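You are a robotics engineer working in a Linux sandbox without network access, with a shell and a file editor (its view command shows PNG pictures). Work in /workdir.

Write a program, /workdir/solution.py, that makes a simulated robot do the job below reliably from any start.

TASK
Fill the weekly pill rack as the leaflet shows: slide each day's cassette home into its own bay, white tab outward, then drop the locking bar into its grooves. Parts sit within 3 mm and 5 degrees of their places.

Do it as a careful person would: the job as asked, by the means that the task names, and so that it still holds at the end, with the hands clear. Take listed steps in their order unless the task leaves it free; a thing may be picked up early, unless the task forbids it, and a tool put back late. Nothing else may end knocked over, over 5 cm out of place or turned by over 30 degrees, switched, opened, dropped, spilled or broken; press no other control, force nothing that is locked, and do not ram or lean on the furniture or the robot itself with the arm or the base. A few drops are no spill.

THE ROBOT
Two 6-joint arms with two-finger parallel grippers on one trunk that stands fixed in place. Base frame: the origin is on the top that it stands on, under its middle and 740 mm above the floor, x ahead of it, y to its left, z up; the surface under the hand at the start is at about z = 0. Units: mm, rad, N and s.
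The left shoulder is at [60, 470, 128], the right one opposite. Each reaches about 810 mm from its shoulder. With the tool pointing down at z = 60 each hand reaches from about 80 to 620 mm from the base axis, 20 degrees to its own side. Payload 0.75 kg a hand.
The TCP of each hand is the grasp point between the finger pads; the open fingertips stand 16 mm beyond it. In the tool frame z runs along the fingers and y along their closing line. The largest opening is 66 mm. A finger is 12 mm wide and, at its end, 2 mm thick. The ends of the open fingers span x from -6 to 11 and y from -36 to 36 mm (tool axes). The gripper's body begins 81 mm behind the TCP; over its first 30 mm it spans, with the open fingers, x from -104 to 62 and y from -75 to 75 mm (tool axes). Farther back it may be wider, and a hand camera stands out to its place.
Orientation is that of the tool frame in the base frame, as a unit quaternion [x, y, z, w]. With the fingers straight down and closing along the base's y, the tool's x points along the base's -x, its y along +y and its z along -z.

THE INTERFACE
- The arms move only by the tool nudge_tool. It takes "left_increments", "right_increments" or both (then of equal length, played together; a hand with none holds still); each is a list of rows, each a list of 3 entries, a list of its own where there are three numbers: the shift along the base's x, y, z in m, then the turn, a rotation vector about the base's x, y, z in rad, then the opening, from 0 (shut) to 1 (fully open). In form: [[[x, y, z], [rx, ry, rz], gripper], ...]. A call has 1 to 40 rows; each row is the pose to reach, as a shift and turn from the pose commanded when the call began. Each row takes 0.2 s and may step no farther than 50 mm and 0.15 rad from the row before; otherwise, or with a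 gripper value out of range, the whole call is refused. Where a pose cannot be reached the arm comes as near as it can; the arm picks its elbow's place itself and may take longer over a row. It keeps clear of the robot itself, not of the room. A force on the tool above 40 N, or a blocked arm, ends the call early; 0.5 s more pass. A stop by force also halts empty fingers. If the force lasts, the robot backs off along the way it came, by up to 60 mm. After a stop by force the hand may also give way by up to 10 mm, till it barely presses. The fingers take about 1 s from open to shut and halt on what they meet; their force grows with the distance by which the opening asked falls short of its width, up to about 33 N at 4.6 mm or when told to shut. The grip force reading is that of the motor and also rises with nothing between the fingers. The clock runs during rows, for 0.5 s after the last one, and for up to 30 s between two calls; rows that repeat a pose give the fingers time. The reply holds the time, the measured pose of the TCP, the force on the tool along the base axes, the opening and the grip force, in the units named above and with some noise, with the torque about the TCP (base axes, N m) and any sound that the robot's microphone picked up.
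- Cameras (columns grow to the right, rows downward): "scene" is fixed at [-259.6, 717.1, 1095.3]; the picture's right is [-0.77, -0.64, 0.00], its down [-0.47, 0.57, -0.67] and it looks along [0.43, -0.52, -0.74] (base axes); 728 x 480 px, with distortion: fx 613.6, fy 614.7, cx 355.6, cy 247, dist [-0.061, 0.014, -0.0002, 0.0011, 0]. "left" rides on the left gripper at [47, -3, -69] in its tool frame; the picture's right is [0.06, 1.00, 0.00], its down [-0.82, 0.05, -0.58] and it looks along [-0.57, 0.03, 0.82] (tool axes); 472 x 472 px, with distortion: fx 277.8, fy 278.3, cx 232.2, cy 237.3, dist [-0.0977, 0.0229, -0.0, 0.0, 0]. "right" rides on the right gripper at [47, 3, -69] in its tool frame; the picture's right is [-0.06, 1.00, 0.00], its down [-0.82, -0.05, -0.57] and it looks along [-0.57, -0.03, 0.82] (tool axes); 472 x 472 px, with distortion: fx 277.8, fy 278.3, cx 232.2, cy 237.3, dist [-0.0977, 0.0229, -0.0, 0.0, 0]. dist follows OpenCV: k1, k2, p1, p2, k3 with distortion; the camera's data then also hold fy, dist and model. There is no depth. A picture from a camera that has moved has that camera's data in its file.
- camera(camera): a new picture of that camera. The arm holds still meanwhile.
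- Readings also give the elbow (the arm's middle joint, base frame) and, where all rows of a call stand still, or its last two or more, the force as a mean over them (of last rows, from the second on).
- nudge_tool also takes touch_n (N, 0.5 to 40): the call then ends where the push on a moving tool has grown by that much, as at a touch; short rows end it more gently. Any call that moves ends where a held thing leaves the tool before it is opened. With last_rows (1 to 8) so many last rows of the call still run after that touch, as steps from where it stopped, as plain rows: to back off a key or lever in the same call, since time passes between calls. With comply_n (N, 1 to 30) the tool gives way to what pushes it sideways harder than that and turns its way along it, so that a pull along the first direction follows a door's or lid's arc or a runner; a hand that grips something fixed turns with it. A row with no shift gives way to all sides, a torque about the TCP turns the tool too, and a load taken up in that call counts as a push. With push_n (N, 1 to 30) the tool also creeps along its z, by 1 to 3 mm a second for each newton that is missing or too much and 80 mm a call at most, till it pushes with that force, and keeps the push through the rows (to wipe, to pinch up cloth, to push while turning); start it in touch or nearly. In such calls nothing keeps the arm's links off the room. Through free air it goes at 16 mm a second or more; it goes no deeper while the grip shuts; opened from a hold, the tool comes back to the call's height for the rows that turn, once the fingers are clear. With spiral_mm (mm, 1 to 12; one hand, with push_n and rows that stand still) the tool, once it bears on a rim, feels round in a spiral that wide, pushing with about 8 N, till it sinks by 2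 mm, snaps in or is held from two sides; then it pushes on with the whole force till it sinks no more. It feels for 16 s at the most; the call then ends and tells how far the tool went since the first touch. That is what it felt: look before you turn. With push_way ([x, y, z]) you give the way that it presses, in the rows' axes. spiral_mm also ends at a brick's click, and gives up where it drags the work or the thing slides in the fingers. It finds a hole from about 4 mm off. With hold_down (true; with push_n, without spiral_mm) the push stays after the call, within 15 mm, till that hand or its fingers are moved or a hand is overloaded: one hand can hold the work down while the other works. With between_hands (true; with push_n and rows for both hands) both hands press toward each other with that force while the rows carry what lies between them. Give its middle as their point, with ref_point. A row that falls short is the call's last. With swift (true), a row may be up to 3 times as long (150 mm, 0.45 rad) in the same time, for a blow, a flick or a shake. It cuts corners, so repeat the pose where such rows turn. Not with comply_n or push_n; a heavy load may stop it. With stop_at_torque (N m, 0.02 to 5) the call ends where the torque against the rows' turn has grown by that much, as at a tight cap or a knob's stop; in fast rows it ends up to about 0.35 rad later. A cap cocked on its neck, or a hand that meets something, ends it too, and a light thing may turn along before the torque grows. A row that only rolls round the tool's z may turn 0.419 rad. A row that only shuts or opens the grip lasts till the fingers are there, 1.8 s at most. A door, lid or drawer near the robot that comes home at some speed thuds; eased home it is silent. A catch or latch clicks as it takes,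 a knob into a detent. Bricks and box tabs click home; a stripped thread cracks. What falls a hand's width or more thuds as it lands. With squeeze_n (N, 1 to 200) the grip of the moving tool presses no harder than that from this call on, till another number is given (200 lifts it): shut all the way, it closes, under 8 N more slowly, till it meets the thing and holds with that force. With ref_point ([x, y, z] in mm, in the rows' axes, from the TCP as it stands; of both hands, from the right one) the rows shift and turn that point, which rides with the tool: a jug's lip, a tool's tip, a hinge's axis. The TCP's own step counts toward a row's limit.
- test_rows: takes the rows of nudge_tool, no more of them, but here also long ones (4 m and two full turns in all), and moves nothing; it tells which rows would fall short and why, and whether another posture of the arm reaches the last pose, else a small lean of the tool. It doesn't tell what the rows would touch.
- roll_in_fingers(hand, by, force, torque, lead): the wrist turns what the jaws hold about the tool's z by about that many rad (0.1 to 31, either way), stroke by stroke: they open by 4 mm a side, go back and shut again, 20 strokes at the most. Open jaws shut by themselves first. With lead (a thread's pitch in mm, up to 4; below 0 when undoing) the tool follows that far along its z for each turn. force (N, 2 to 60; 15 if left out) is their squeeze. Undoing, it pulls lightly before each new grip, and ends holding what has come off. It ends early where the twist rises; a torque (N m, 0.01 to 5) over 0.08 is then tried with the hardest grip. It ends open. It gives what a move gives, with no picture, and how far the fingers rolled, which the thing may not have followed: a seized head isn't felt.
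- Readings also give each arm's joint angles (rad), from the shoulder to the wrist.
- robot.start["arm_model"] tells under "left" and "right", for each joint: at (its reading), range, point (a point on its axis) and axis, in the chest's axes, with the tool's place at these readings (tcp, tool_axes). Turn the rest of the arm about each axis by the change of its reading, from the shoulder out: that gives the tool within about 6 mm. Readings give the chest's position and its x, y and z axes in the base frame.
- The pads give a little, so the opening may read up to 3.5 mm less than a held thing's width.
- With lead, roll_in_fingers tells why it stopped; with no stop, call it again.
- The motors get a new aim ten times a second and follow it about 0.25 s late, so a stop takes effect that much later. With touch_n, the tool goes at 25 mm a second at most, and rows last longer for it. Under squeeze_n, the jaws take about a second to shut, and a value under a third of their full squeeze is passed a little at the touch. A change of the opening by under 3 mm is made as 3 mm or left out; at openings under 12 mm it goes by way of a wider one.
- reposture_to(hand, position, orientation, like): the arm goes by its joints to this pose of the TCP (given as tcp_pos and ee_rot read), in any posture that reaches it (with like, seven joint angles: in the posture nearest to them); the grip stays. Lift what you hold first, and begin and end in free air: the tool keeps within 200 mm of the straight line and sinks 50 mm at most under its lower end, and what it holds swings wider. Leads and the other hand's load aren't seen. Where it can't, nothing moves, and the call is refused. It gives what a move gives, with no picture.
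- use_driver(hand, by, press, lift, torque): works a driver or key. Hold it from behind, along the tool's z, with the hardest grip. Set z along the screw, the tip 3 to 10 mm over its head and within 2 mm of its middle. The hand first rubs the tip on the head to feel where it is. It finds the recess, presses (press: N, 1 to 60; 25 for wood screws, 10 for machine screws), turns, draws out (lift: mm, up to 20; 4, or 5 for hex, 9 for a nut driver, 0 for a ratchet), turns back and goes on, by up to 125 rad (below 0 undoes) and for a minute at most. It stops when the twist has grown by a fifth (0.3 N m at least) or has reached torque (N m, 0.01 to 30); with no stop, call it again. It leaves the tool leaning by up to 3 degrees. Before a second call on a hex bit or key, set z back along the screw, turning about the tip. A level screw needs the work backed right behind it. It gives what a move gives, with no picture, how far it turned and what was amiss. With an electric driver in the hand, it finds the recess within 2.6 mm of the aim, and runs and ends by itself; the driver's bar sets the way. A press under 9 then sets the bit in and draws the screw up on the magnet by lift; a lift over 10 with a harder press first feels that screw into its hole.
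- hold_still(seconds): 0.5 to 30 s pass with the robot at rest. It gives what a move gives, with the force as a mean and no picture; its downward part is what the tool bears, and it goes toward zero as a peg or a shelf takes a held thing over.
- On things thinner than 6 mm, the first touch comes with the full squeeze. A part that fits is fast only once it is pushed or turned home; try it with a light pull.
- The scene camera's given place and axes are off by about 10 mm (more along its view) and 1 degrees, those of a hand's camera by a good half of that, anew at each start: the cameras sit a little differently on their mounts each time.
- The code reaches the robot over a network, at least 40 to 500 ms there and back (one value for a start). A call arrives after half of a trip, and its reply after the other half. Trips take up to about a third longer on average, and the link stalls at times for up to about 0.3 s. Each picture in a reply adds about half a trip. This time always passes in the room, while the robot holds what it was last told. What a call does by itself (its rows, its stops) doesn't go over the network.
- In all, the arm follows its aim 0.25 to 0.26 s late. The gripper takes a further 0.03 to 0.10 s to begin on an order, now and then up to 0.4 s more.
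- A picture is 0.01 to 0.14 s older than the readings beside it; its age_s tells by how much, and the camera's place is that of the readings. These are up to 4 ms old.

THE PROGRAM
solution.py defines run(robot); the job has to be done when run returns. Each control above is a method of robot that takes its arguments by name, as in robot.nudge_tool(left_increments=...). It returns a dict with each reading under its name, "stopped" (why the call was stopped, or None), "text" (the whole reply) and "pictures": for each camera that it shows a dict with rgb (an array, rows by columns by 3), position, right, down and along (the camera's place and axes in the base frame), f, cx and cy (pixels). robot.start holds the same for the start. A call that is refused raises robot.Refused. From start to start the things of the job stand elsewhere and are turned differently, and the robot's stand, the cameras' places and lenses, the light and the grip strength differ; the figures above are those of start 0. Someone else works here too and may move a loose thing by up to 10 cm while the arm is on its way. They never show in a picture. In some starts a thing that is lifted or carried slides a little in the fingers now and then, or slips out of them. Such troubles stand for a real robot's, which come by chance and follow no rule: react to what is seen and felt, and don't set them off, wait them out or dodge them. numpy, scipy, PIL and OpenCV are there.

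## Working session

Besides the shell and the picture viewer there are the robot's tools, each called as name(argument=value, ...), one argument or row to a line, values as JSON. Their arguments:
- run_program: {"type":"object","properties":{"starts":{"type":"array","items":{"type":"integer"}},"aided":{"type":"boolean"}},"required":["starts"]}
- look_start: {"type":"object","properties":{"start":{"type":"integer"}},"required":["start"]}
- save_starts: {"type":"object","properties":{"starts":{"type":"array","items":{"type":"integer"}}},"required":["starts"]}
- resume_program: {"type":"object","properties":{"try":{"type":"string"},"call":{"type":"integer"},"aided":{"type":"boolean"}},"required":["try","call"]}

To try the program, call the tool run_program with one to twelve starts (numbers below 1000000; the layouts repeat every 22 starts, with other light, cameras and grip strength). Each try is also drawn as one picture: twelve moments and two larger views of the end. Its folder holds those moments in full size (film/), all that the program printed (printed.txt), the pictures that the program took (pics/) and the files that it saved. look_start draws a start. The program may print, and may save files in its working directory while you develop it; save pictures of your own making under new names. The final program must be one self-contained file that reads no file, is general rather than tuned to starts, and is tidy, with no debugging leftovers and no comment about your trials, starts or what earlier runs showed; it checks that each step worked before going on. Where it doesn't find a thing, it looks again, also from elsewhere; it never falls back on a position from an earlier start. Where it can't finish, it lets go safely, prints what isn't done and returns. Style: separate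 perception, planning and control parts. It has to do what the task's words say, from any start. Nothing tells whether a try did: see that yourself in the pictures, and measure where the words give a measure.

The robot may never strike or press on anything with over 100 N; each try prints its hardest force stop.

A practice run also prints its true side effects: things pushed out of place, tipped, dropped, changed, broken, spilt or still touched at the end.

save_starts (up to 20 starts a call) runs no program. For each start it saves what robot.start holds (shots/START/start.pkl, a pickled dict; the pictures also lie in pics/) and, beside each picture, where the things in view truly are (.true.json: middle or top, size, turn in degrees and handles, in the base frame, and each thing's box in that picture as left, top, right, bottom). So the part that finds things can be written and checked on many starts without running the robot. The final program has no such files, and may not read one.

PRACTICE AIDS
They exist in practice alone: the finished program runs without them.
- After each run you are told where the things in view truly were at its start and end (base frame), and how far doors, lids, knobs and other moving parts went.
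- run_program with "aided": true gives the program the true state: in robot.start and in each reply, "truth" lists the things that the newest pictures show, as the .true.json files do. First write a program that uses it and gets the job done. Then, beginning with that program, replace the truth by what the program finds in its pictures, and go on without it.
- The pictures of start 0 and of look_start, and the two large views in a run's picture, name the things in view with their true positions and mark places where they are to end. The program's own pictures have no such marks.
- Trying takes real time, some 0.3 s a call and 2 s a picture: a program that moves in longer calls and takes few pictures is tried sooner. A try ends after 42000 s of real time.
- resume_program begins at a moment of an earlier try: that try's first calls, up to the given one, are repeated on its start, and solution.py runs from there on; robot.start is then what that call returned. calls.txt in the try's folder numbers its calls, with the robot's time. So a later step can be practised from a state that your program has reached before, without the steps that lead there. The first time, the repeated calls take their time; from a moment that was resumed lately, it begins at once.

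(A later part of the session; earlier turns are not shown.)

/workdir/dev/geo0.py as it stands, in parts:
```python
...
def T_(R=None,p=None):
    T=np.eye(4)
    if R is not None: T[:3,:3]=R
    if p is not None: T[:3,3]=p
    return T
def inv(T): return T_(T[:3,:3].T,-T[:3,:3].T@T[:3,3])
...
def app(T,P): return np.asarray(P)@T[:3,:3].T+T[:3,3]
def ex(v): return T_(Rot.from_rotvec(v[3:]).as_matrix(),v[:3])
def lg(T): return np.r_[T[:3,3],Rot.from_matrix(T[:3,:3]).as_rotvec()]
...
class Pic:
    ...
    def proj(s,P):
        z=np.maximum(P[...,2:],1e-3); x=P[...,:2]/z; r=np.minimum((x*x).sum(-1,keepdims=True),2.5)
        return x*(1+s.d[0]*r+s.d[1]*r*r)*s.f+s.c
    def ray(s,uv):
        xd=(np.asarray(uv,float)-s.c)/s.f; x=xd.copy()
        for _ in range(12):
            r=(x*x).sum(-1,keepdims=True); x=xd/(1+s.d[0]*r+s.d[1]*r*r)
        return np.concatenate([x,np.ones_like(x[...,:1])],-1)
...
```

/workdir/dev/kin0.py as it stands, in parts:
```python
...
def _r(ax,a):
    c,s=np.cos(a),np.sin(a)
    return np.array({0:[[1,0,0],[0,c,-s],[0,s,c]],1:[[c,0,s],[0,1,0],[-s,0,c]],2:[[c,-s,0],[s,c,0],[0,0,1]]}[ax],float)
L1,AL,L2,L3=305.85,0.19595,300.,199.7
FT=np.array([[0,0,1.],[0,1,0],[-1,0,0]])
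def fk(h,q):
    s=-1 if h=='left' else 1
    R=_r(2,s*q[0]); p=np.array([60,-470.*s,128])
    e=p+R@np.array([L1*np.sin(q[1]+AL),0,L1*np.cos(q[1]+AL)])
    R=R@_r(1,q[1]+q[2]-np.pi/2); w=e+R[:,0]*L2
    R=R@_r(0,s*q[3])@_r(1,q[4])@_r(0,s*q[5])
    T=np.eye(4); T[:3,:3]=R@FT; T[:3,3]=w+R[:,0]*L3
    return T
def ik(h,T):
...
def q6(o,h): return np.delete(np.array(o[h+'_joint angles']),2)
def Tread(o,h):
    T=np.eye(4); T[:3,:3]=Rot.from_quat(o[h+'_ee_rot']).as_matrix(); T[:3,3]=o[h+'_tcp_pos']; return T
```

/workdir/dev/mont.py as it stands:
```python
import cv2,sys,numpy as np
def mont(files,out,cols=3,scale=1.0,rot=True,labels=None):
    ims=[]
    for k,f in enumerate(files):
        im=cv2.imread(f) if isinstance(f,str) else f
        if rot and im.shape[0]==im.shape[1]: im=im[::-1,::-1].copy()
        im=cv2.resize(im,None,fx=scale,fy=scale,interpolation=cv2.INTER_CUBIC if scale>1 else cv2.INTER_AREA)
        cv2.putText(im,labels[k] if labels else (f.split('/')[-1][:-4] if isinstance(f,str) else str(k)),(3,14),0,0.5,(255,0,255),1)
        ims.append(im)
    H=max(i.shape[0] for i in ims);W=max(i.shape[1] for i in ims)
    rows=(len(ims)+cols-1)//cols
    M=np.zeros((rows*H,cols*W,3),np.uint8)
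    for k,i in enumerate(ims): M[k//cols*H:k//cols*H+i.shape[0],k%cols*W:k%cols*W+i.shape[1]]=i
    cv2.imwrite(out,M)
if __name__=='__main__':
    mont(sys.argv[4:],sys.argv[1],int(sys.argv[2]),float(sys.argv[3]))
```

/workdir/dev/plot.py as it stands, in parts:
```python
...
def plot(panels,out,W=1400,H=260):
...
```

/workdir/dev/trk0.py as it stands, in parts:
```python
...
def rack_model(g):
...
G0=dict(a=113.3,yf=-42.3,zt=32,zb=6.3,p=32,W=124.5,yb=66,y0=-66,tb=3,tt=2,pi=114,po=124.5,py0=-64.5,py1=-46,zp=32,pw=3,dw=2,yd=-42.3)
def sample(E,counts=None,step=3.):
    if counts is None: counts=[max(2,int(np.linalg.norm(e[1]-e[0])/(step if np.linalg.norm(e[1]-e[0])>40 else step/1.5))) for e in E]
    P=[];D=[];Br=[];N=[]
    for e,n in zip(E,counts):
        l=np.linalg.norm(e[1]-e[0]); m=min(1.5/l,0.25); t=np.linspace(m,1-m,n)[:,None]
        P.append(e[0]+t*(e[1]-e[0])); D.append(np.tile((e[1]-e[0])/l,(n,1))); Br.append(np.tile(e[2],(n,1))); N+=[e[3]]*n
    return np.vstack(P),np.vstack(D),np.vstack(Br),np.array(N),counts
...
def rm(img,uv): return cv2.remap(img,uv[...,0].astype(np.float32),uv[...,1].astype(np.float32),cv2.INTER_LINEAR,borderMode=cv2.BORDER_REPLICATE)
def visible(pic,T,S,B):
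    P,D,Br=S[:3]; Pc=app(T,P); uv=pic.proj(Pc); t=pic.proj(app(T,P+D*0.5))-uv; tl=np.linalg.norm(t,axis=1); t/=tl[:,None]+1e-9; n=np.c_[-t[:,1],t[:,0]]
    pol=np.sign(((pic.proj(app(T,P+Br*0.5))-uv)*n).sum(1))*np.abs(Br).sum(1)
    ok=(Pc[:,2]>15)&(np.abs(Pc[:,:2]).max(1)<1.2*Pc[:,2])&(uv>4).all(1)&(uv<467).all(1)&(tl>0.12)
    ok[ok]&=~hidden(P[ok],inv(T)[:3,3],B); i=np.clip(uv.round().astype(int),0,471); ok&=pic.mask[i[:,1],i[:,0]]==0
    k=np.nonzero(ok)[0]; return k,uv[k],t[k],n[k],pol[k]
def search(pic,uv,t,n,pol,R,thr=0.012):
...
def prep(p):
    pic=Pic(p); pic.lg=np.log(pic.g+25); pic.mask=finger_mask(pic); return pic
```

View /workdir/v/a.png

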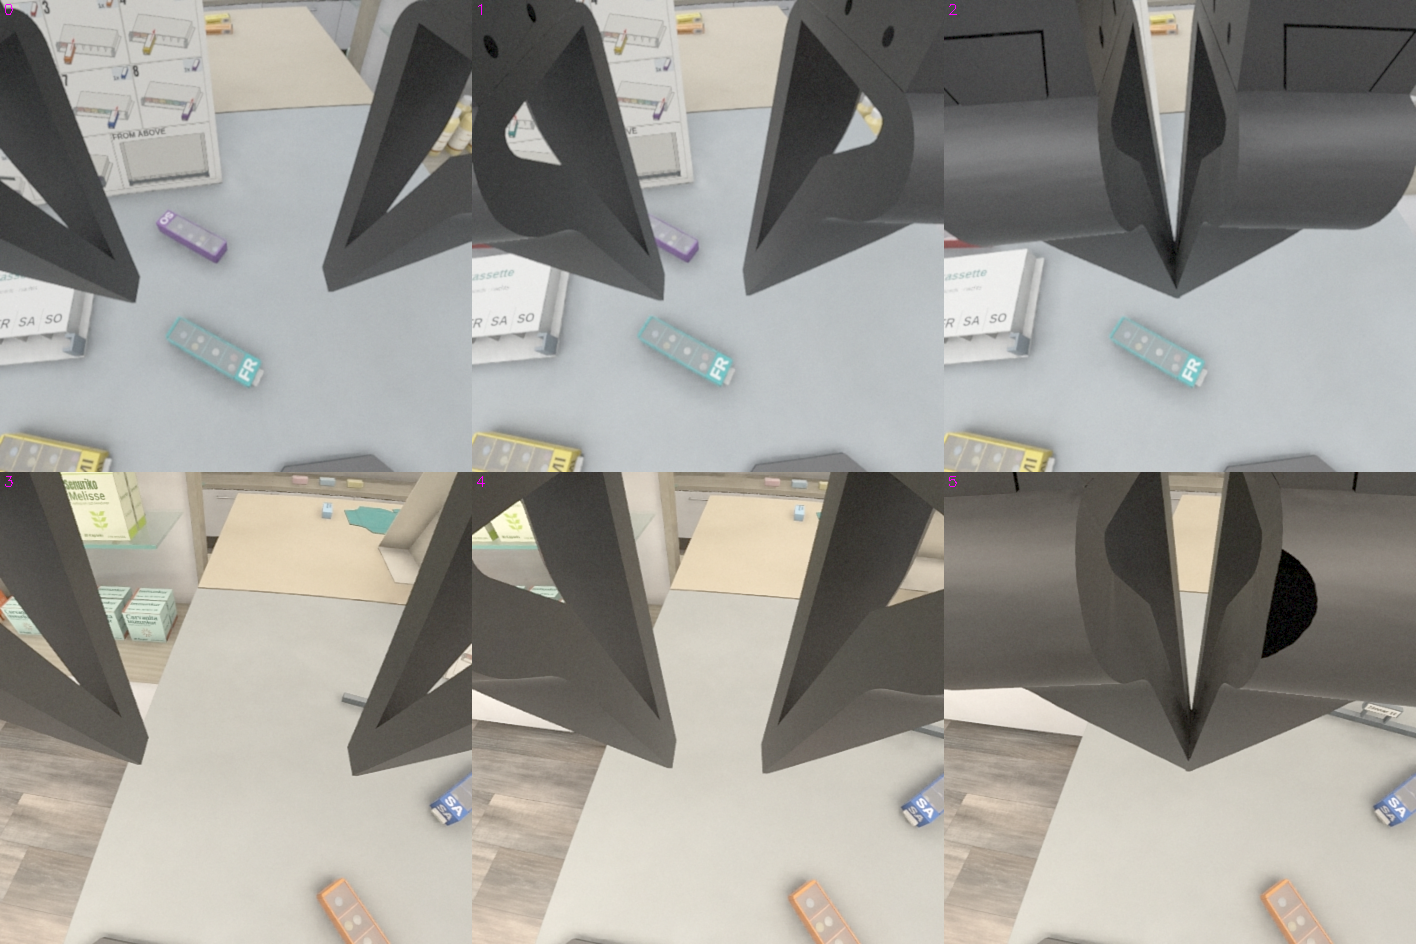

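```bash
cd /workdir; cat >> dev/trk0.py <<'EOF'
RES=0.25; TX0,TY0,TW,TH=-114.,-43.,912,440   # texture pixel (i,j) centre = TX0+(j+.5)*RES
_RAY={}
def rays2(pic):
    if 'r' not in _RAY:
        g=(np.arange(944)+0.5)/2-0.5; _RAY['r']=pic.ray(np.stack(np.meshgrid(g,g),-1)).astype(np.float32)
        g=np.arange(472.); _RAY['r1']=pic.ray(np.stack(np.meshgrid(g,g),-1)).astype(np.float32)
    return _RAY['r'],_RAY['r1']
def obs_ink(pic):
    if not hasattr(pic,'ink'):
        r=cv2.GaussianBlur(pic.rgb.astype(np.float32)@np.float32([.6,.3,.1]),(0,0),0.8)
        bg=cv2.morphologyEx(r,cv2.MORPH_CLOSE,np.ones((17,17),np.uint8)); pic.ink=1-r/np.maximum(bg,20)
    return pic.ink
def on_top(r,T,zt):
    Ti=inv(T); d=r@Ti[:3,:3].T.astype(np.float32); s=np.float32(zt-Ti[2,3])/np.minimum(d[...,2],-1e-3)
    return d[...,0]*s+np.float32(Ti[0,3]),d[...,1]*s+np.float32(Ti[1,3]),s
def ink_terms(pic,T,tex,zt,blur=0.):
    r2,r1=rays2(pic); x,y,s=on_top(r2,T,zt)
    M=cv2.remap(tex,(x-TX0)/RES-.5,(y-TY0)/RES-.5,cv2.INTER_LINEAR); M=cv2.GaussianBlur(cv2.resize(M,(472,472),interpolation=cv2.INTER_AREA),(0,0),np.hypot(1.0,blur))
    O=obs_ink(pic); O=cv2.GaussianBlur(O,(0,0),blur) if blur else O
    x,y,s=on_top(r1,T,zt); ins=((abs(x)<112.5)&(y>-41.5)&(y<65)&(pic.mask==0)).astype(np.uint8); ins=cv2.erode(ins,np.ones((5,5),np.uint8))>0
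    gx=cv2.Sobel(M,-1,1,0)/8; gy=cv2.Sobel(M,-1,0,1)/8; gm=np.hypot(gx,gy); sel=ins&((gm>0.012/(1+blur))|(M>0.1))
    if sel.sum()<60: return None
    A=np.c_[M[sel],np.ones(sel.sum())]; c=np.linalg.lstsq(A,O[sel],rcond=None)[0]; ncc=np.corrcoef(M[sel],O[sel])[0,1]
    gain=max(c[0],0.5*O[sel].std()/M[sel].std()); Pc=r1[sel]*s[sel][:,None]
    return Pc.astype(float),np.c_[gx[sel],gy[sel]],(O[sel]-O[sel].mean())/gain-(M[sel]-M[sel].mean()),ncc
def jac(pic,Pc,n):
    u=pic.proj(Pc); g=np.stack([((pic.proj(Pc+np.eye(3)[i]*.01)-u)*n).sum(1)/.01 for i in range(3)],1)
    return np.c_[g,np.cross(Pc,g)]
def fit2(pic,T,S,B,tex,zt,sched=((6,3),(4,2),(3,1),(2,0),(2,0),(2,0))):
    T0=T.copy(); Wp=np.diag(1/np.array([10,10,10,.05,.05,.05])**2); info=None
    for R,bl in sched:
        k,uv,t,n,pol=visible(pic,T,S,B); H=np.zeros((6,6)); b=np.zeros(6); ncc=0
        if len(k)>3:
            ok,off,st=search(pic,uv,t,n,pol,R); P=S[0][k][ok]; J=jac(pic,app(T,P),n[ok]); r=-off[ok]; w=1/(1+(r/max(0.4,R/5))**2)
            H+=J.T@(J*w[:,None]); b+=J.T@(w*r); info=dict(k=k[ok],tg=(uv+off[:,None]*n)[ok],n=n[ok],r=r,frac=(abs(r)<1).sum()/len(k),N=len(k))
        it=ink_terms(pic,T,tex,zt,bl); Hi=np.zeros((6,6)); bi=np.zeros(6)
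        if it:
            Pc,g,r,ncc=it; J=jac(pic,Pc,g); w=12*(1+bl)**2/(1+(r/0.15)**2); Hi=J.T@(J*w[:,None]); bi=J.T@(w*r)
        if info is None: return T,None
        info.update(ncc=ncc,H=H+Hi,Hi=Hi,bi=bi,Tlin=T)
        T=ex(-np.linalg.solve(H+Hi+Wp,b+bi+Wp@lg(T@inv(T0))))@T
    return T,info
def rectify(pic,T,zt):
    x,y=np.meshgrid(TX0+(np.arange(TW)+.5)*RES,TY0+(np.arange(TH)+.5)*RES); Pc=app(T,np.stack([x,y,0*x+zt],-1)); uv=pic.proj(Pc)
    r=pic.rgb.astype(np.float32)@np.float32([.6,.3,.1]); bg=cv2.morphologyEx(cv2.GaussianBlur(r,(0,0),1),cv2.MORPH_CLOSE,np.ones((17,17),np.uint8))
    ok=(uv>2).all(-1)&(uv<469).all(-1)&(rm(pic.mask,uv)==0)&(Pc[...,2]>20)
    d=np.linalg.norm(Pc,axis=-1); el=(inv(T)[2,3]-zt)/d
    return cv2.remap(1-r/bg,uv[...,0].astype(np.float32),uv[...,1].astype(np.float32),cv2.INTER_CUBIC),ok*(el/d*100)**4
EOF
cat > dev/fit2.py <<'EOF'
import sys; sys.path.insert(0,'dev')
from trk0 import *; from kin0 import *; from mont import mont
from scipy.optimize import least_squares
OUT=pickle.load(open('dev/fits.pkl','rb')); V=[]
for run,res in OUT.items():
    L=pickle.load(open(f'runs/{run}/log.pkl','rb'))
    for r in res:
        if r['tag']=='rack': V.append((prep(L[r['i']][3]['pictures'][r['h']]),r))
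    del L
g=dict(G0); E,B=rack_model(g); S=sample(E); cnt=S[4]
def mktex(sel):
    a=0;w=1e-9
    for pic,r in sel:
        t,k=rectify(pic,r['T'],32); a=a+t*k; w=w+k
    t=(a/w).astype(np.float32); m=np.zeros_like(t); m[10:-14,12:-12]=1; return np.clip(t*m-0.015,0,1)/0.65
good=[v for v in V if v[1]['info']['frac']>0.8 and np.sqrt(np.diag(np.linalg.inv(v[1]['info']['H']+1e-6*np.eye(6)))[:3]).max()<0.7]
print(len(good)); tex=mktex(good)
K=[k for k in g if k not in('zt','p')]
for rnd in range(5):
    for pic,r in V:
        T,info=fit2(pic,r['T'],S,B,tex,32,*([((2,0),)*3] if rnd>1 else []))
        if info: r['T'],r['info']=T,info
    good=[v for v in V if v[1]['info'].get('ncc',0)>0.85]
    # geometry update (poses eliminated)
    dP=[]
    for k in K:
        g2=dict(g); g2[k]+=0.01; dP.append((sample(rack_model(g2)[0],cnt)[0]-S[0])/0.01)
    A=np.eye(len(K))*1.; b=np.array([g[k]-G0[k] for k in K])*1.
    for pic,r in good:
        I=r['info']; T=I['Tlin']; J=jac(pic,app(T,S[0][I['k']]),I['n']); Jg=np.stack([(J[:,:3]*(d[I['k']]@T[:3,:3].T)).sum(1) for d in dP],1); w=1/(1+(I['r']/.5)**2)
        Hpp=J.T@(J*w[:,None])+I['Hi']+1e-4*np.eye(6); Hpg=J.T@(Jg*w[:,None]); bp=J.T@(w*I['r'])+I['bi']
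        A+=Jg.T@(Jg*w[:,None])-Hpg.T@np.linalg.solve(Hpp,Hpg); b+=Jg.T@(w*I['r'])-Hpg.T@np.linalg.solve(Hpp,bp)
    d=-np.linalg.solve(A,b)
    for k,v in zip(K,d): g[k]+=1.4*v
    E,B=rack_model(g); S=sample(E,cnt); tex=mktex(good)
    print(len(good),np.mean([r['info']['frac'] for _,r in good]).round(3),np.mean([r['info']['ncc'] for _,r in good]).round(3),{k:round(float(v),2) for k,v in g.items()})
pickle.dump((g,tex),open('dev/tex.pkl','wb')); pickle.dump(OUT,open('dev/fits2.pkl','wb'))
cv2.imwrite('v/a.png',255-np.clip(tex[::-1]*230,0,255).astype(np.uint8))
for n in np.unique(S[3]):
    rr=np.concatenate([r['info']['r'][S[3][r['info']['k']]==n] for _,r in good]); print(n,len(rr),np.median(abs(rr)).round(2),end='; ')
EOF
time python dev/fit2.py
```

```text
54
177 0.779 0.976 {'a': 113.35, 'yf': -42.19, 'zt': 32.0, 'zb': 4.59, 'p': 32.0, 'W': 124.82, 'yb': 65.92, 'y0': -65.68, 'tb': 0.7, 'tt': 2.48, 'pi': 113.78, 'po': 124.62, 'py0': -64.26, 'py1': -45.83, 'zp': 31.41, 'pw': 3.37, 'dw': 1.87, 'yd': -42.13}
177 0.81 0.991 {'a': 113.36, 'yf': -42.17, 'zt': 32.0, 'zb': 4.66, 'p': 32.0, 'W': 124.79, 'yb': 65.83, 'y0': -65.8, 'tb': 0.34, 'tt': 2.6, 'pi': 113.76, 'po': 124.71, 'py0': -64.24, 'py1': -45.87, 'zp': 31.45, 'pw': 3.51, 'dw': 1.83, 'yd': -42.17}
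177 0.776 0.991 {'a': 113.36, 'yf': -42.16, 'zt': 32.0, 'zb': 4.65, 'p': 32.0, 'W': 124.77, 'yb': 65.79, 'y0': -65.81, 'tb': 0.28, 'tt': 2.63, 'pi': 113.74, 'po': 124.74, 'py0': -64.23, 'py1': -45.89, 'zp': 31.49, 'pw': 3.58, 'dw': 1.82, 'yd': -42.18}
177 0.777 0.991 {'a': 113.36, 'yf': -42.16, 'zt': 32.0, 'zb': 4.66, 'p': 32.0, 'W': 124.77, 'yb': 65.76, 'y0': -65.84, 'tb': 0.25, 'tt': 2.64, 'pi': 113.73, 'po': 124.76, 'py0': -64.24, 'py1': -45.91, 'zp': 31.52, 'pw': 3.61, 'dw': 1.82, 'yd': -42.19}
177 0.777 0.991 {'a': 113.35, 'yf': -42.16, 'zt': 32.0, 'zb': 4.67, 'p': 32.0, 'W': 124.76, 'yb': 65.74, 'y0': -65.85, 'tb': 0.24, 'tt': 2.65, 'pi': 113.73, 'po': 124.77, 'py0': -64.24, 'py1': -45.92, 'zp': 31.54, 'pw': 3.63, 'dw': 1.82, 'yd': -42.2}
apron 11317 0.12; apronlow 5499 0.14; baseside 3097 0.11; div 6895 0.34; lintel 6330 0.15; post_bi 1647 0.2; post_bo 862 0.44; post_fi 1672 0.34; post_fo 1061 0.35; post_foot 525 0.4; post_foot2 95 1.1; post_gb 636 0.5; post_ge 1221 0.33; post_gf 602 0.23; post_tb 994 0.33; post_tf 796 0.57; post_to 1117 0.53; topback 10154 0.18; topfront 10450 0.57; topside 8076 0.18; 
real	2m26.074s
user	2m18.172s
sys	0m7.850s
```

View /workdir/v/a.png

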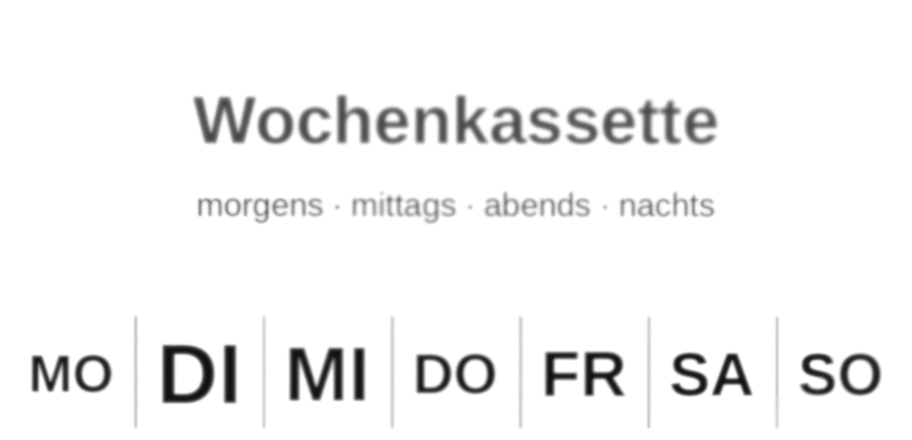

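```bash
cd /workdir; cat > dev/fit3.py <<'EOF'
import sys; sys.path.insert(0,'dev')
from trk0 import *; from kin0 import *
from scipy.optimize import least_squares
np.set_printoptions(suppress=True,linewidth=200)
OUT=pickle.load(open('dev/fits2.pkl','rb')); g,tex=pickle.load(open('dev/tex.pkl','rb')); E,B=rack_model(g); S=sample(E)
D={}
for run,res in OUT.items():
    L=pickle.load(open(f'runs/{run}/log.pkl','rb'))
    M={h:[] for h in('left','right')}
    for r in res:
        i=r['i']; h=r['h']
        if r['tag']=='rep':
            r['T'],r['info']=fit2(prep(L[i][3]['pictures'][h]),last,S,B,tex,32,((8,5),(6,3),(4,2),(3,1),(2,0),(2,0),(2,0)))
        else: last=r['T']
        prev=[l for l in L[:i-1] if l[0]=='move' and l[1]==h][-1:]
        r['dq']=r['q']-q6(prev[0][4],h) if prev else 0*r['q']
        M[h].append(lg(inv(Tread(L[i-1][4],h))@r['Tc']))
    for h in M:
        mt=ex(np.mean(M[h],0)); print(h,np.mean(M[h],0).round(4))
        D[run,h]=[dict(T=r['T'],H=r['info']['H'],q=ik(h,r['Tc']@inv(mt)),dq=r['dq'],tag=r['tag'],Trk=r['Trk'],mt=mt,Tc=r['Tc']) for r in res if r['h']==h and r['info']['ncc']>0.9]
pickle.dump(D,open('dev/cal.pkl','wb'))
for key in [('004_start1','right'),('004_start35','right')]:
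    n=0
    for d in D[key]:
        if d['tag']=='rep' and n<12:
            n+=1; Tt=d['Trk']@inv(d['T'])@inv(d['mt']); print((d['dq']*1000).round(0),((ik(key[1],Tt)-d['q'])*1000).round(1),(Tt[:3,3]-(d['Tc']@inv(d['mt']))[:3,3]).round(1))
    print()
EOF
python dev/fit3.py
```

```text
left [ 47.5965  -1.8843 -68.5987  -0.49    -0.4614   1.4581]
right [ 48.3943   1.3622 -67.3303  -0.4691  -0.4976   1.5733]
left [ 47.6018  -1.8132 -68.5368  -0.4903  -0.4611   1.4593]
right [ 48.3899   1.3887 -67.3621  -0.4694  -0.4973   1.5742]
left [ 47.6233  -1.7897 -68.5436  -0.4915  -0.4615   1.4602]
right [ 48.3943   1.3341 -67.3506  -0.4696  -0.4977   1.575 ]
[35. -2. 11.  7. -3. 31.] [ 39.1  -4.8  17.9 -31.  -77.9  13.2] [-10.7  13.5  -5.1]
[-35.   2.  -4.  -5.  -1. -28.] [ 39.5  -4.7  17.5 -31.  -77.6  14.2] [-10.9  13.4  -5.1]
[   2.   56. -113.    2.   45.    0.] [ 38.6  -4.5  18.  -31.3 -77.8  12.5] [-10.4  13.4  -5.2]
[  0.   2.  70.   0. -66.   1.] [ 39.2  -4.5  17.1 -30.1 -77.3  13.6] [-11.   13.5  -5. ]
[  0.   0. -65.   0.  66.   0.] [ 39.   -5.2  19.5 -30.7 -79.4  13.1] [-10.7  13.4  -5.5]
[   0.   71. -126.  -10.  155.    0.] [ 38.6  -3.1  15.5 -30.8 -76.3  12.4] [-10.4  13.6  -5.2]
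[  -2.  -89.  158.   17. -164.    7.] [ 38.4  -4.7  15.8 -29.7 -75.9  12.6] [-10.7  13.3  -4.7]
[  40.   -2.    7. -105.  -20.   24.] [ 38.7  -3.2  15.5 -30.3 -76.8  12.1] [-10.6  13.7  -5.4]
[-42.   2. -14.  92.  17. -24.] [ 39.1  -5.3  19.4 -31.6 -79.2  13.6] [-10.5  13.3  -5.4]
[  3.   0.   1. -26. -12. -98.] [ 38.4  -5.6  19.2 -30.  -78.3  13.1] [-10.6  13.3  -5.1]
[37. -2. 21.  7. -5. 28.] [ 40.  -11.6  28.9 -27.4 -84.2  12.6] [-8.7 12.3 -6. ]
[-34.   1. -12.  -9.   3. -27.] [ 40.  -10.9  28.8 -28.1 -84.4  12.8] [-8.5 12.2 -6.2]

[ 37. -16.  32.  -6. -22.  31.] [  1.9  11.7 -46.7 -17.9  48.   53.1] [2.  3.8 7.2]
[-38.  14. -31.   7.  26. -33.] [  2.   10.9 -46.6 -18.7  48.2  54. ] [2.  3.8 7.6]
[-21. -28.  47.  14.  -3. -33.] [  1.8  11.5 -46.9 -18.5  48.3  53.3] [2.2 3.8 7.4]
[ 25.  27. -43. -13.   0.  35.] [  2.    9.6 -44.1 -18.3  46.7  52.9] [1.8 3.4 7.4]
[  0.   1.  23.  16. -51. -23.] [  1.5  10.8 -46.3 -18.4  48.3  52.8] [2.1 3.4 7.5]
[  0.  -5. -18. -18.  51.  28.] [  1.7  10.3 -45.5 -18.4  47.9  53.6] [2.1 3.6 7.4]
[  25.   10.  -68. -159.   97.  164.] [  1.9  10.  -44.2 -17.7  46.4  53. ] [1.8 3.5 7.3]
[ -23.  -23.   75.  120. -117. -113.] [  2.1  10.8 -46.  -20.5  48.2  55.1] [2.1 3.4 7.2]
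[ 37. -19.  30. -89. -96.  37.] [  1.2  11.1 -46.2 -17.1  48.8  52.5] [2.  3.6 7.4]
[-33.  14. -30.  94.  93. -42.] [  2.   10.  -44.3 -18.9  45.7  52.8] [2.1 3.5 7.3]
[ 12.  -3.  14. -36. -54. 138.] [  1.8  10.4 -46.  -18.6  48.3  53.9] [1.9 3.6 7.5]
[ -14.   -2.   -9.   47.   47. -152.] [  1.5  10.2 -44.8 -18.7  46.8  53.2] [2.1 3.4 7.4]
```

```bash
cd /workdir; cat > dev/fit4.py <<'EOF'
import sys; sys.path.insert(0,'dev')
from trk0 import *; from kin0 import *; from kin0 import _r
from scipy.optimize import least_squares
np.set_printoptions(suppress=True,linewidth=220)
D=pickle.load(open('dev/cal.pkl','rb'))
def grav(h,q):
    s=-1 if h=='left' else 1
    R=_r(2,s*q[0]); p=np.array([60,-470.*s,128]); ax1=R[:,1]
    e=p+R@np.array([L1*np.sin(q[1]+AL),0,L1*np.cos(q[1]+AL)])
    R=R@_r(1,q[1]+q[2]-np.pi/2); w=e+R[:,0]*L2; ax3=s*R[:,0]; R=R@_r(0,s*q[3]); ax4=R[:,1]; R=R@_r(1,q[4]); ax5=s*R[:,0]; R=R@_r(0,s*q[5])@FT
    m=[(0.8,p+(e-p)*0.7),(0.75,e+(w-e)*0.6),(0.8,w+R[:,2]*80-R[:,0]*10)]
    tq=lambda ax,o,ms:sum(k*np.cross(c-o,[0,0,-9.81e-3])@ax for k,c in ms)
    return np.array([0,tq(ax1,p,m),tq(ax1,e,m[1:]),tq(ax3,w,m[2:]),tq(ax4,w,m[2:]),tq(ax5,w,m[2:])])
BL=dict(off=(6,.05),mt=(6,[4,4,4,.012,.012,.012]),rk=(3,[.4,.4,.006]),sag=(5,.05),base=(6,[3,3,3,.01,.01,.01]),gain=(6,.02),link=(3,2),sin=(12,.01),tool=(6,[5,5,5,.05,.05,.05]))
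def model(h,d,P):
    q=d['q']+P['off']+np.r_[0,P['sag']]*d['g']+P['gain']*(d['q']-d['qm'])+P['sin'][:6]*np.sin(d['q'])+P['sin'][6:]*np.cos(d['q'])
    import kin0; kin0.L1,kin0.L2,kin0.L3=np.array([305.85,300,199.7])+P['link']
    b=T_(p=[60,470 if h=='left' else -470,0]); T=b@ex(P['base'])@inv(b)@fk(h,q)
    return inv(T@ex(P['tool'])@d['mt']@ex(P['mt']))@d['Trk']@ex([P['rk'][0],P['rk'][1],0,0,0,P['rk'][2]])
def run(key,use,verbose=False):
    h=key[1]; V=[d for d in D[key] if d['tag']=='rack']; qm=np.mean([d['q'] for d in V],0)
    for d in V:
        d['g']=grav(h,d['q']); d['qm']=qm; C=np.linalg.inv(d['H']/0.5**2+1e-6*np.eye(6))+np.diag([.15]*3+[.0006]*3)**2; d['W']=np.linalg.cholesky(np.linalg.inv(C)).T
    sig=np.concatenate([np.ones(BL[k][0])*BL[k][1] for k in use])
    def un(x):
        P={k:np.zeros(v[0]) for k,v in BL.items()}; i=0
        for k in use: P[k]=(x*sig)[i:i+BL[k][0]]; i+=BL[k][0]
        return P
    def res(x):
        P=un(x); return np.concatenate([d['W']@lg(model(h,d,P)@inv(d['T'])) for d in V]+[x])
    s=least_squares(res,np.zeros(len(sig)),loss='soft_l1',f_scale=2,max_nfev=15); P=un(s.x)
    e=np.array([lg(inv(d['mt'])@np.eye(4)@d['mt']@model(h,d,P)@inv(d['T'])) for d in V])
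    print(key,'+'.join(use[3:]),'chi',np.sqrt((s.fun[:-len(sig)]**2).mean()).round(2),'med',np.median(abs(e[:,:3]),0).round(2),(np.median(abs(e[:,3:]),0)*1000).round(1))
    if verbose: print('    ',{k:(P[k]*np.where(np.array(BL[k][1])<.1,1000,1)).round(1).tolist() for k in use})
if __name__=='__main__':
  for key in D:
    if key[1]=='right':
        for extra in ([],['sag'],['base'],['tool'],['gain'],['sag','base'],['sag','base','gain','link'],['sag','base','sin','link']):
            run(key,['off','mt','rk']+extra,extra in(['sag'],['sag','base','gain','link']))
EOF
python dev/fit4.py
```

```text
('004_start1', 'right')  chi 1.35 med [0.18 0.23 0.19] [0.9 0.7 0.8]
('004_start1', 'right') sag chi 5.4 med [1.03 0.85 0.3 ] [3.7 2.9 1.5]
     {'off': [38.0, -20.5, 7.2, -30.9, -69.1, 5.4], 'mt': [-0.3, -3.0, 0.8, -5.0, 5.2, 4.2], 'rk': [-0.0, 0.0, 2.7], 'sag': [1.6, 2.9, 6.4, 2.9, -3.6]}
('004_start1', 'right') base chi 1.01 med [0.14 0.15 0.11] [0.7 0.6 0.5]
('004_start1', 'right') tool chi 3.99 med [0.54 0.52 0.48] [1.5 1.8 1.1]
('004_start1', 'right') gain chi 1.22 med [0.16 0.15 0.13] [0.8 0.8 0.5]
('004_start1', 'right') sag+base chi 2.13 med [0.38 0.32 0.2 ] [1.  0.9 0.6]
('004_start1', 'right') sag+base+gain+link chi 3.35 med [0.6  0.45 0.28] [1.7 1.4 0.8]
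     {'off': [28.3, -10.4, 6.9, -28.7, -62.1, -3.8], 'mt': [-0.3, -2.6, 0.6, -4.7, 5.3, 3.6], 'rk': [-0.0, 0.1, 3.8], 'sag': [1.0, -0.4, 3.0, 1.0, -3.8], 'base': [-3.1, -0.1, -1.3, 0.7, -4.3, 1.1], 'gain': [-0.3, 2.5, 4.5, -3.5, 1.7, -0.1], 'link': [-0.6, -0.1, 0.5]}
('004_start1', 'right') sag+base+sin+link chi 4.1 med [0.84 0.61 0.3 ] [2.6 1.8 1. ]
('004_start3', 'right')  chi 3.61 med [0.32 0.31 0.31] [1.7 2.2 2.3]
('004_start3', 'right') sag chi 3.64 med [0.31 0.47 0.28] [1.9 2.1 2.1]
     {'off': [-11.6, 1.8, 1.7, 20.6, 3.9, 13.0], 'mt': [-0.6, 5.1, -3.6, -14.7, -2.8, -0.7], 'rk': [-0.2, 0.2, 2.4], 'sag': [-0.0, 0.6, 2.2, -0.1, -65.7]}
('004_start3', 'right') base chi 3.37 med [0.23 0.36 0.17] [1.6 1.4 2.9]
('004_start3', 'right') tool chi 3.61 med [0.32 0.31 0.31] [1.7 2.2 2.3]
('004_start3', 'right') gain chi 3.34 med [0.29 0.34 0.27] [2.  2.  1.7]
('004_start3', 'right') sag+base chi 3.36 med [0.3  0.27 0.21] [2.  1.3 2.8]
('004_start3', 'right') sag+base+gain+link chi 3.02 med [0.24 0.28 0.14] [1.7 1.5 1.6]
     {'off': [-12.8, 9.2, 23.8, 24.9, 1.1, 14.0], 'mt': [-0.6, 4.6, -2.1, -14.2, -2.4, -0.3], 'rk': [0.0, -0.0, -0.5], 'sag': [0.3, -4.8, 8.7, 11.5, -75.6], 'base': [0.7, 0.3, 0.8, 5.3, -10.7, -0.5], 'gain': [-1.1, -7.5, -4.7, -1.2, 1.5, -1.9], 'link': [0.3, 0.1, -1.1]}
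('004_start3', 'right') sag+base+sin+link chi 3.0 med [0.29 0.27 0.21] [1.7 1.7 1.8]
('004_start35', 'right')  chi 1.71 med [0.18 0.22 0.3 ] [0.9 0.9 0.8]
('004_start35', 'right') sag chi 1.61 med [0.21 0.2  0.26] [1.  0.8 0.7]
     {'off': [0.6, 5.5, 2.2, -8.9, 18.6, 33.4], 'mt': [-0.9, -2.7, -9.1, -2.4, -1.1, 1.8], 'rk': [-0.3, 1.0, 3.2], 'sag': [-0.2, -3.0, 0.1, 3.8, 34.1]}
('004_start35', 'right') base chi 1.02 med [0.13 0.2  0.12] [0.9 0.6 0.5]
('004_start35', 'right') tool chi 1.67 med [0.2  0.21 0.28] [1.  1.  0.8]
('004_start35', 'right') gain chi 1.55 med [0.21 0.21 0.3 ] [1.  1.1 0.9]
('004_start35', 'right') sag+base chi 0.99 med [0.13 0.19 0.11] [0.7 0.5 0.5]
('004_start35', 'right') sag+base+gain+link chi 2.25 med [0.33 0.42 0.27] [1.6 0.9 0.7]
     {'off': [0.3, -3.9, -5.0, -9.2, 24.3, 35.5], 'mt': [-0.8, -4.5, -5.4, -1.2, -0.9, 2.2], 'rk': [-0.0, 0.0, 0.5], 'sag': [0.7, -2.0, 5.0, 11.6, 0.1], 'base': [0.0, 0.6, 0.8, -0.1, 0.7, 0.0], 'gain': [5.6, 1.1, 3.2, -0.8, -1.7, 0.1], 'link': [0.6, 0.3, -0.5]}
('004_start35', 'right') sag+base+sin+link chi 0.91 med [0.13 0.16 0.09] [0.8 0.5 0.5]
```

```bash
cd /workdir; python - <<'EOF'
import re
s=open('dev/fit4.py').read()
s=s.replace("s=least_squares(res,np.zeros(len(sig)),loss='soft_l1',f_scale=2,max_nfev=15); P=un(s.x)","""x=np.zeros(len(sig))
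    for it in range(7):
        r=res(x)
        if it in(0,1,3): J=np.stack([(res(x+np.eye(len(x))[i]*1e-3)-r)/1e-3 for i in range(len(x))],1)
        w=np.ones(len(r)); 
        if it>1: w[:-len(x)]=np.repeat(1/(1+(r[:-len(x)].reshape(-1,6)**2).mean(1)/6),6)
        x=x-np.linalg.solve(J.T@(J*w[:,None]),J.T@(w*r))
    class s: fun=res(x)
    P=un(x)
    if verbose>1: return V,P""")
s=s.replace("tool=(6,[5,5,5,.05,.05,.05]))","play=(3,.02))").replace("@ex(P['tool'])","").replace("+P['gain']*","+np.r_[0,0,0,P['play']*np.tanh(d['g'][3:]/[.03,.03,.005])]+P['gain']*")
s=s[:s.index("if __name__")]+"""if __name__=='__main__':
  for key in D:
    if key[1]=='right':
        for extra in (['base'],['base','sag'],['base','sag','play'],['base','sag','play','link'],['base','sag','play','link','sin']):
            run(key,['off','mt','rk']+extra,len(extra)==4)
  V,P=run(('004_start3','right'),['off','mt','rk','base'],2); R=[]
  for d in V:
    T1=d['Trk']@inv(d['T'])@inv(d['mt']@ex(P['mt'])); T2=d['Trk']@inv(model('right',d,P))@inv(d['mt']@ex(P['mt']))
    R.append(np.r_[d['g'][3:],(ik('right',T1)-ik('right',T2))*1000])
  R=np.array(R); from plot import plot
  plot([(f'sorted by tau{j+3}: res3,4,5, tau',np.c_[R[:,6:],R[:,j]/abs(R[:,j]).max()*10][np.argsort(R[:,j])]) for j in range(3)],'v/a.png',W=1000,H=220)
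"""
open('dev/fit4.py','w').write(s)
EOF
python dev/fit4.py
```

```text
('004_start1', 'right') base chi 1.01 med [0.13 0.15 0.11] [0.7 0.5 0.5]
('004_start1', 'right') base+sag chi 0.92 med [0.15 0.14 0.1 ] [0.6 0.5 0.4]
('004_start1', 'right') base+sag+play chi 0.92 med [0.16 0.14 0.1 ] [0.5 0.4 0.4]
('004_start1', 'right') base+sag+play+link chi 0.9 med [0.12 0.14 0.09] [0.5 0.5 0.4]
     {'off': [22.0, -2.9, 1.1, -33.9, -60.5, -15.6], 'mt': [-0.4, -2.7, 0.7, -4.5, 4.6, 2.4], 'rk': [-0.0, 0.2, 10.7], 'base': [-8.9, -1.7, -1.9, -0.3, 2.6, 0.9], 'sag': [0.2, -1.3, 1.0, -3.2, -28.7], 'play': [-0.3, 0.1, 0.1], 'link': [0.1, 0.6, 0.5]}
('004_start1', 'right') base+sag+play+link+sin chi 0.85 med [0.12 0.12 0.11] [0.6 0.4 0.3]
('004_start3', 'right') base chi 3.37 med [0.2  0.31 0.19] [1.6 1.4 2.7]
('004_start3', 'right') base+sag chi 3.26 med [0.2  0.22 0.2 ] [1.8 1.3 2.4]
('004_start3', 'right') base+sag+play chi 3.26 med [0.21 0.22 0.2 ] [1.9 1.3 2.3]
('004_start3', 'right') base+sag+play+link chi 3.22 med [0.22 0.25 0.22] [1.8 1.3 2.3]
     {'off': [-12.4, 14.1, 7.7, 24.8, 3.3, 14.4], 'mt': [-0.7, 4.9, -2.3, -13.9, -2.2, -0.1], 'rk': [0.0, -0.0, -0.6], 'base': [1.2, 0.9, 1.8, 4.1, -10.4, -0.5], 'sag': [-0.1, -1.5, 9.8, 6.3, -21.9], 'play': [-0.2, 0.1, -0.9], 'link': [-1.4, -0.4, -1.2]}
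('004_start3', 'right') base+sag+play+link+sin chi 2.91 med [0.22 0.23 0.19] [1.8 1.5 1.7]
('004_start35', 'right') base chi 1.02 med [0.12 0.2  0.11] [0.9 0.6 0.5]
('004_start35', 'right') base+sag chi 0.99 med [0.14 0.19 0.11] [0.7 0.5 0.5]
('004_start35', 'right') base+sag+play chi 0.97 med [0.14 0.2  0.11] [0.7 0.5 0.5]
('004_start35', 'right') base+sag+play+link chi 0.96 med [0.13 0.19 0.1 ] [0.6 0.5 0.5]
     {'off': [-0.2, -0.6, -4.6, -12.4, 20.2, 32.7], 'mt': [-0.9, -3.2, -8.5, -2.1, -0.8, 2.1], 'rk': [-0.0, 0.0, 3.1], 'base': [-0.9, 1.7, -1.8, 2.4, 3.8, -0.0], 'sag': [0.2, -0.7, -0.0, -5.0, 24.7], 'play': [0.0, 0.5, -0.3], 'link': [0.2, 0.6, -1.3]}
('004_start35', 'right') base+sag+play+link+sin chi 0.88 med [0.1  0.17 0.09] [0.7 0.5 0.5]
```

View /workdir/v/a.png

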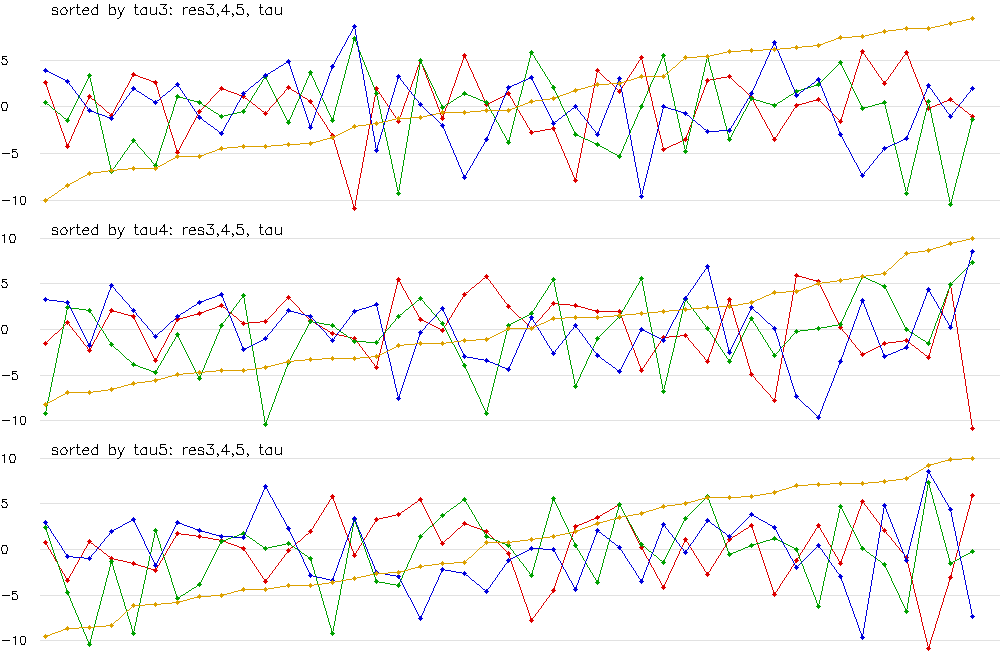

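```bash
cd /workdir; python - <<'EOF'
import sys; sys.path.insert(0,'dev')
from fit4 import *
V,P=run(('004_start3','right'),['off','mt','rk','base'],2); R=[]
def resid(d):
    T1=d['Trk']@inv(d['T'])@inv(d['mt']@ex(P['mt'])); T2=d['Trk']@inv(model('right',d,P))@inv(d['mt']@ex(P['mt']))
    return (ik('right',T1)-ik('right',T2))*1000
R=np.array([np.r_[np.sign(d['dq']),resid(d)] for d in V])
print([np.corrcoef(R[:,j],R[:,6+j])[0,1].round(2) for j in range(6)],R[:,6:].std(0).round(1))
for d in [d for d in D['004_start3','right'] if d['tag']=='rep'][:12]:
    d['g']=grav('right',d['q']); d['qm']=V[0]['qm']; print((d['dq']*1000).round(0),resid(d).round(1))
for run_ in ('004_start1','004_start3','004_start35'):
    L=pickle.load(open(f'runs/{run_}/log.pkl','rb'))
    a=[(l[3]['pictures'][l[1]]['age_s'],np.degrees(np.linalg.norm(lg(inv(Tread(L[i-1][4],l[1])@D[run_,l[1]][0]['mt'])@Pic(l[3]['pictures'][l[1]]).T)[3:]))) for i,l in enumerate(L) if l[0]=='pic']
    print(run_,np.mean(a,0),np.max(a,0)); print(open(f'runs/{run_}/calls.txt').read().split('\n')[1:5])
EOF
```

```text
[np.float64(-0.36), np.float64(-0.6), np.float64(-0.61), np.float64(-0.57), np.float64(-0.59), np.float64(-0.79)] [1.1 2.6 4.  3.5 4.1 3.7]
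[ 25. -21.  56.   0. -28.  15.] [-1.8  2.8 -4.3  0.7  0.6 -0.7]
[-31.  19. -44.   0.  23. -21.] [ 1.9 -3.6  4.5  0.9 -2.5  0.7]
[-21. -34.  68.   0. -26. -21.] [ 2.2  3.1 -5.5  0.9  1.5  1.2]
[ 21.  27. -61.   0.  23.  21.] [-1.9 -4.1  6.2  0.6 -3.8 -1.3]
[  0.   3.  37.   0. -55.   0.] [-0.8 -0.6 -1.   0.8  1.8 -0.6]
[  0.   0. -33.   0.  56.   0.] [-0.1 -1.2  3.8  0.6 -4.4 -0.2]
[ 27.  36. -78. -66. 110.  56.] [-2.1 -3.6  5.7  4.8 -7.4 -2. ]
[ -21.  -44.   84.   57. -118.  -35.] [ 1.7  2.8 -4.4 -3.3  6.3  1.9]
[ 34. -31.  54. -82. -91.  20.] [-0.7  0.4 -0.6  4.3  1.3 -1.8]
[-37.  26. -47.  81.  84. -28.] [ 0.5 -2.4  3.8 -2.9 -5.3  0.7]
[  0.   0.   0.   7. -12.  98.] [-0.3 -0.2  0.5  0.3 -1.9 -3.8]
[  0.   0.  -3.  -5.  23. -96.] [-0.3 -0.6  1.3  1.2 -1.3  0.6]
004_start1 [0.02909167 0.1218471 ] [0.047      0.30158061]
['2 4.0 s nudge_tool', '3 4.1 s camera', '4 5.7 s nudge_tool', '5 5.8 s camera']
004_start3 [0.10436066 0.1001911 ] [0.121      0.26234282]
['2 3.9 s nudge_tool', '3 4.0 s camera', '4 5.6 s nudge_tool', '5 5.6 s camera']
004_start35 [0.03235897 0.12927258] [0.05      0.2748891]
['2 5.3 s nudge_tool', '3 5.4 s camera', '4 10.0 s nudge_tool', '5 10.1 s camera']
```

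```bash
cd /workdir
cat > dev/fing1.py <<'EOF'
import sys; sys.path.insert(0,'dev')
from fit4 import *
from mont import mont
F=[];MT={}
for key in D:
    V,P=run(key,['off','mt','rk','base'],2); MT[key]=(V[0]['mt'],P['mt']); print(key,P['mt'].round(3),(P['off']*1000).round(0))
    L=pickle.load(open(f'runs/{key[0]}/log.pkl','rb'))
    for i,l in enumerate(L):
        if l[0]=='pic' and l[2]=='fing' and l[1]==key[1]: F.append((key,L[i-1][4][key[1]+'_grip_width'],l[3]['pictures'][key[1]]))
pickle.dump((F,MT),open('dev/fing.pkl','wb'))
def back(key,uv,w,side):
    pic=Pic(F[0][2]); T=MT[key][0]@ex(MT[key][1]); d=T[:3,:3]@pic.ray(471-np.array(uv,float)); return T[:3,3],d
def tri(obs):
    A=0;b=0
    for key,uv,w,side in obs:
        o,d=back(key,uv,w,side); o=o*[1,side,1]-[0,w/2,0]; d=d*[1,side,1]; d/=np.linalg.norm(d); Pm=np.eye(3)-np.outer(d,d); A=A+Pm; b=b+Pm@o
    return np.linalg.solve(A,b).round(1)
a=('004_start3','right'); b=('004_start1','left')
print('tiplow',tri([(a,(136,302),66,1),(a,(330,292),66,-1),(a,(191,300),28,1),(a,(275,295),28,-1),(b,(142,292),66,1),(b,(353,303),66,-1)]))
print('tipup',tri([(a,(140,275),66,1),(a,(323,267),66,-1),(a,(192,273),28,1),(a,(271,268),28,-1),(b,(148,265),66,1),(b,(348,275),66,-1)]))
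print('junction',tri([(a,(90,240),0,1),(a,(358,230),0,-1),(b,(80,216),0,1),(b,(424,236),0,-1)]))
print('holetop',tri([(a,(15,33),66,1),(a,(424,35),66,-1),(a,(110,25),28,1),(a,(330,22),28,-1)]))
for uv,w,s in (((48,20),66,1),((403,20),66,-1),((125,20),28,1),((317,20),28,-1)):
    o,d=back(a,uv,w,s); print([(o+d*(x-o[0])/d[0]).round(1)*[1,s,1]-[0,w/2,0] for x in(-15,)],(o+d*(s*w/2-o[1])/d[1]).round(1))
EOF
python dev/fing1.py | grep -v chi
```

```text
('004_start1', 'left') [-0.467  3.29   5.553 -0.007  0.017  0.009] [  6.   9. -14.   1. -28.  52.]
('004_start1', 'right') [-0.445 -2.974  1.142 -0.004  0.005  0.002] [ 22.   0.  -5. -34. -60. -16.]
('004_start3', 'left') [ 3.403 -0.798 -3.114 -0.002 -0.008 -0.007] [  8.   9. -12.  -8.  -6. -13.]
('004_start3', 'right') [-0.759  5.553 -3.363 -0.014 -0.002 -0.   ] [-12.   7.   0.  25.   7.  15.]
('004_start35', 'left') [-4.688 -1.743 -1.247  0.     0.003  0.003] [  8.   3.  -8.   5. -35.  30.]
('004_start35', 'right') [-0.928 -2.334 -9.726 -0.002 -0.001  0.002] [ -0.   3.  -9. -13.  20.  33.]
tiplow [ 8.2  0.4 15.9]
tipup [-1.5  0.2 15. ]
junction [ 24.3  18.3 -43.2]
holetop [-13.7   6.2 -56.7]
[array([-15. ,  -1.3, -58.5])] [-17.4  33.  -58. ]
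[array([-15. ,   2.3, -57.4])] [-11.1 -33.  -58.4]
[array([-15. ,   3.7, -57.7])] [ -1.9  14.  -61.1]
[array([-15. ,   4.1, -56.9])] [ -1.5 -14.  -60.6]
```

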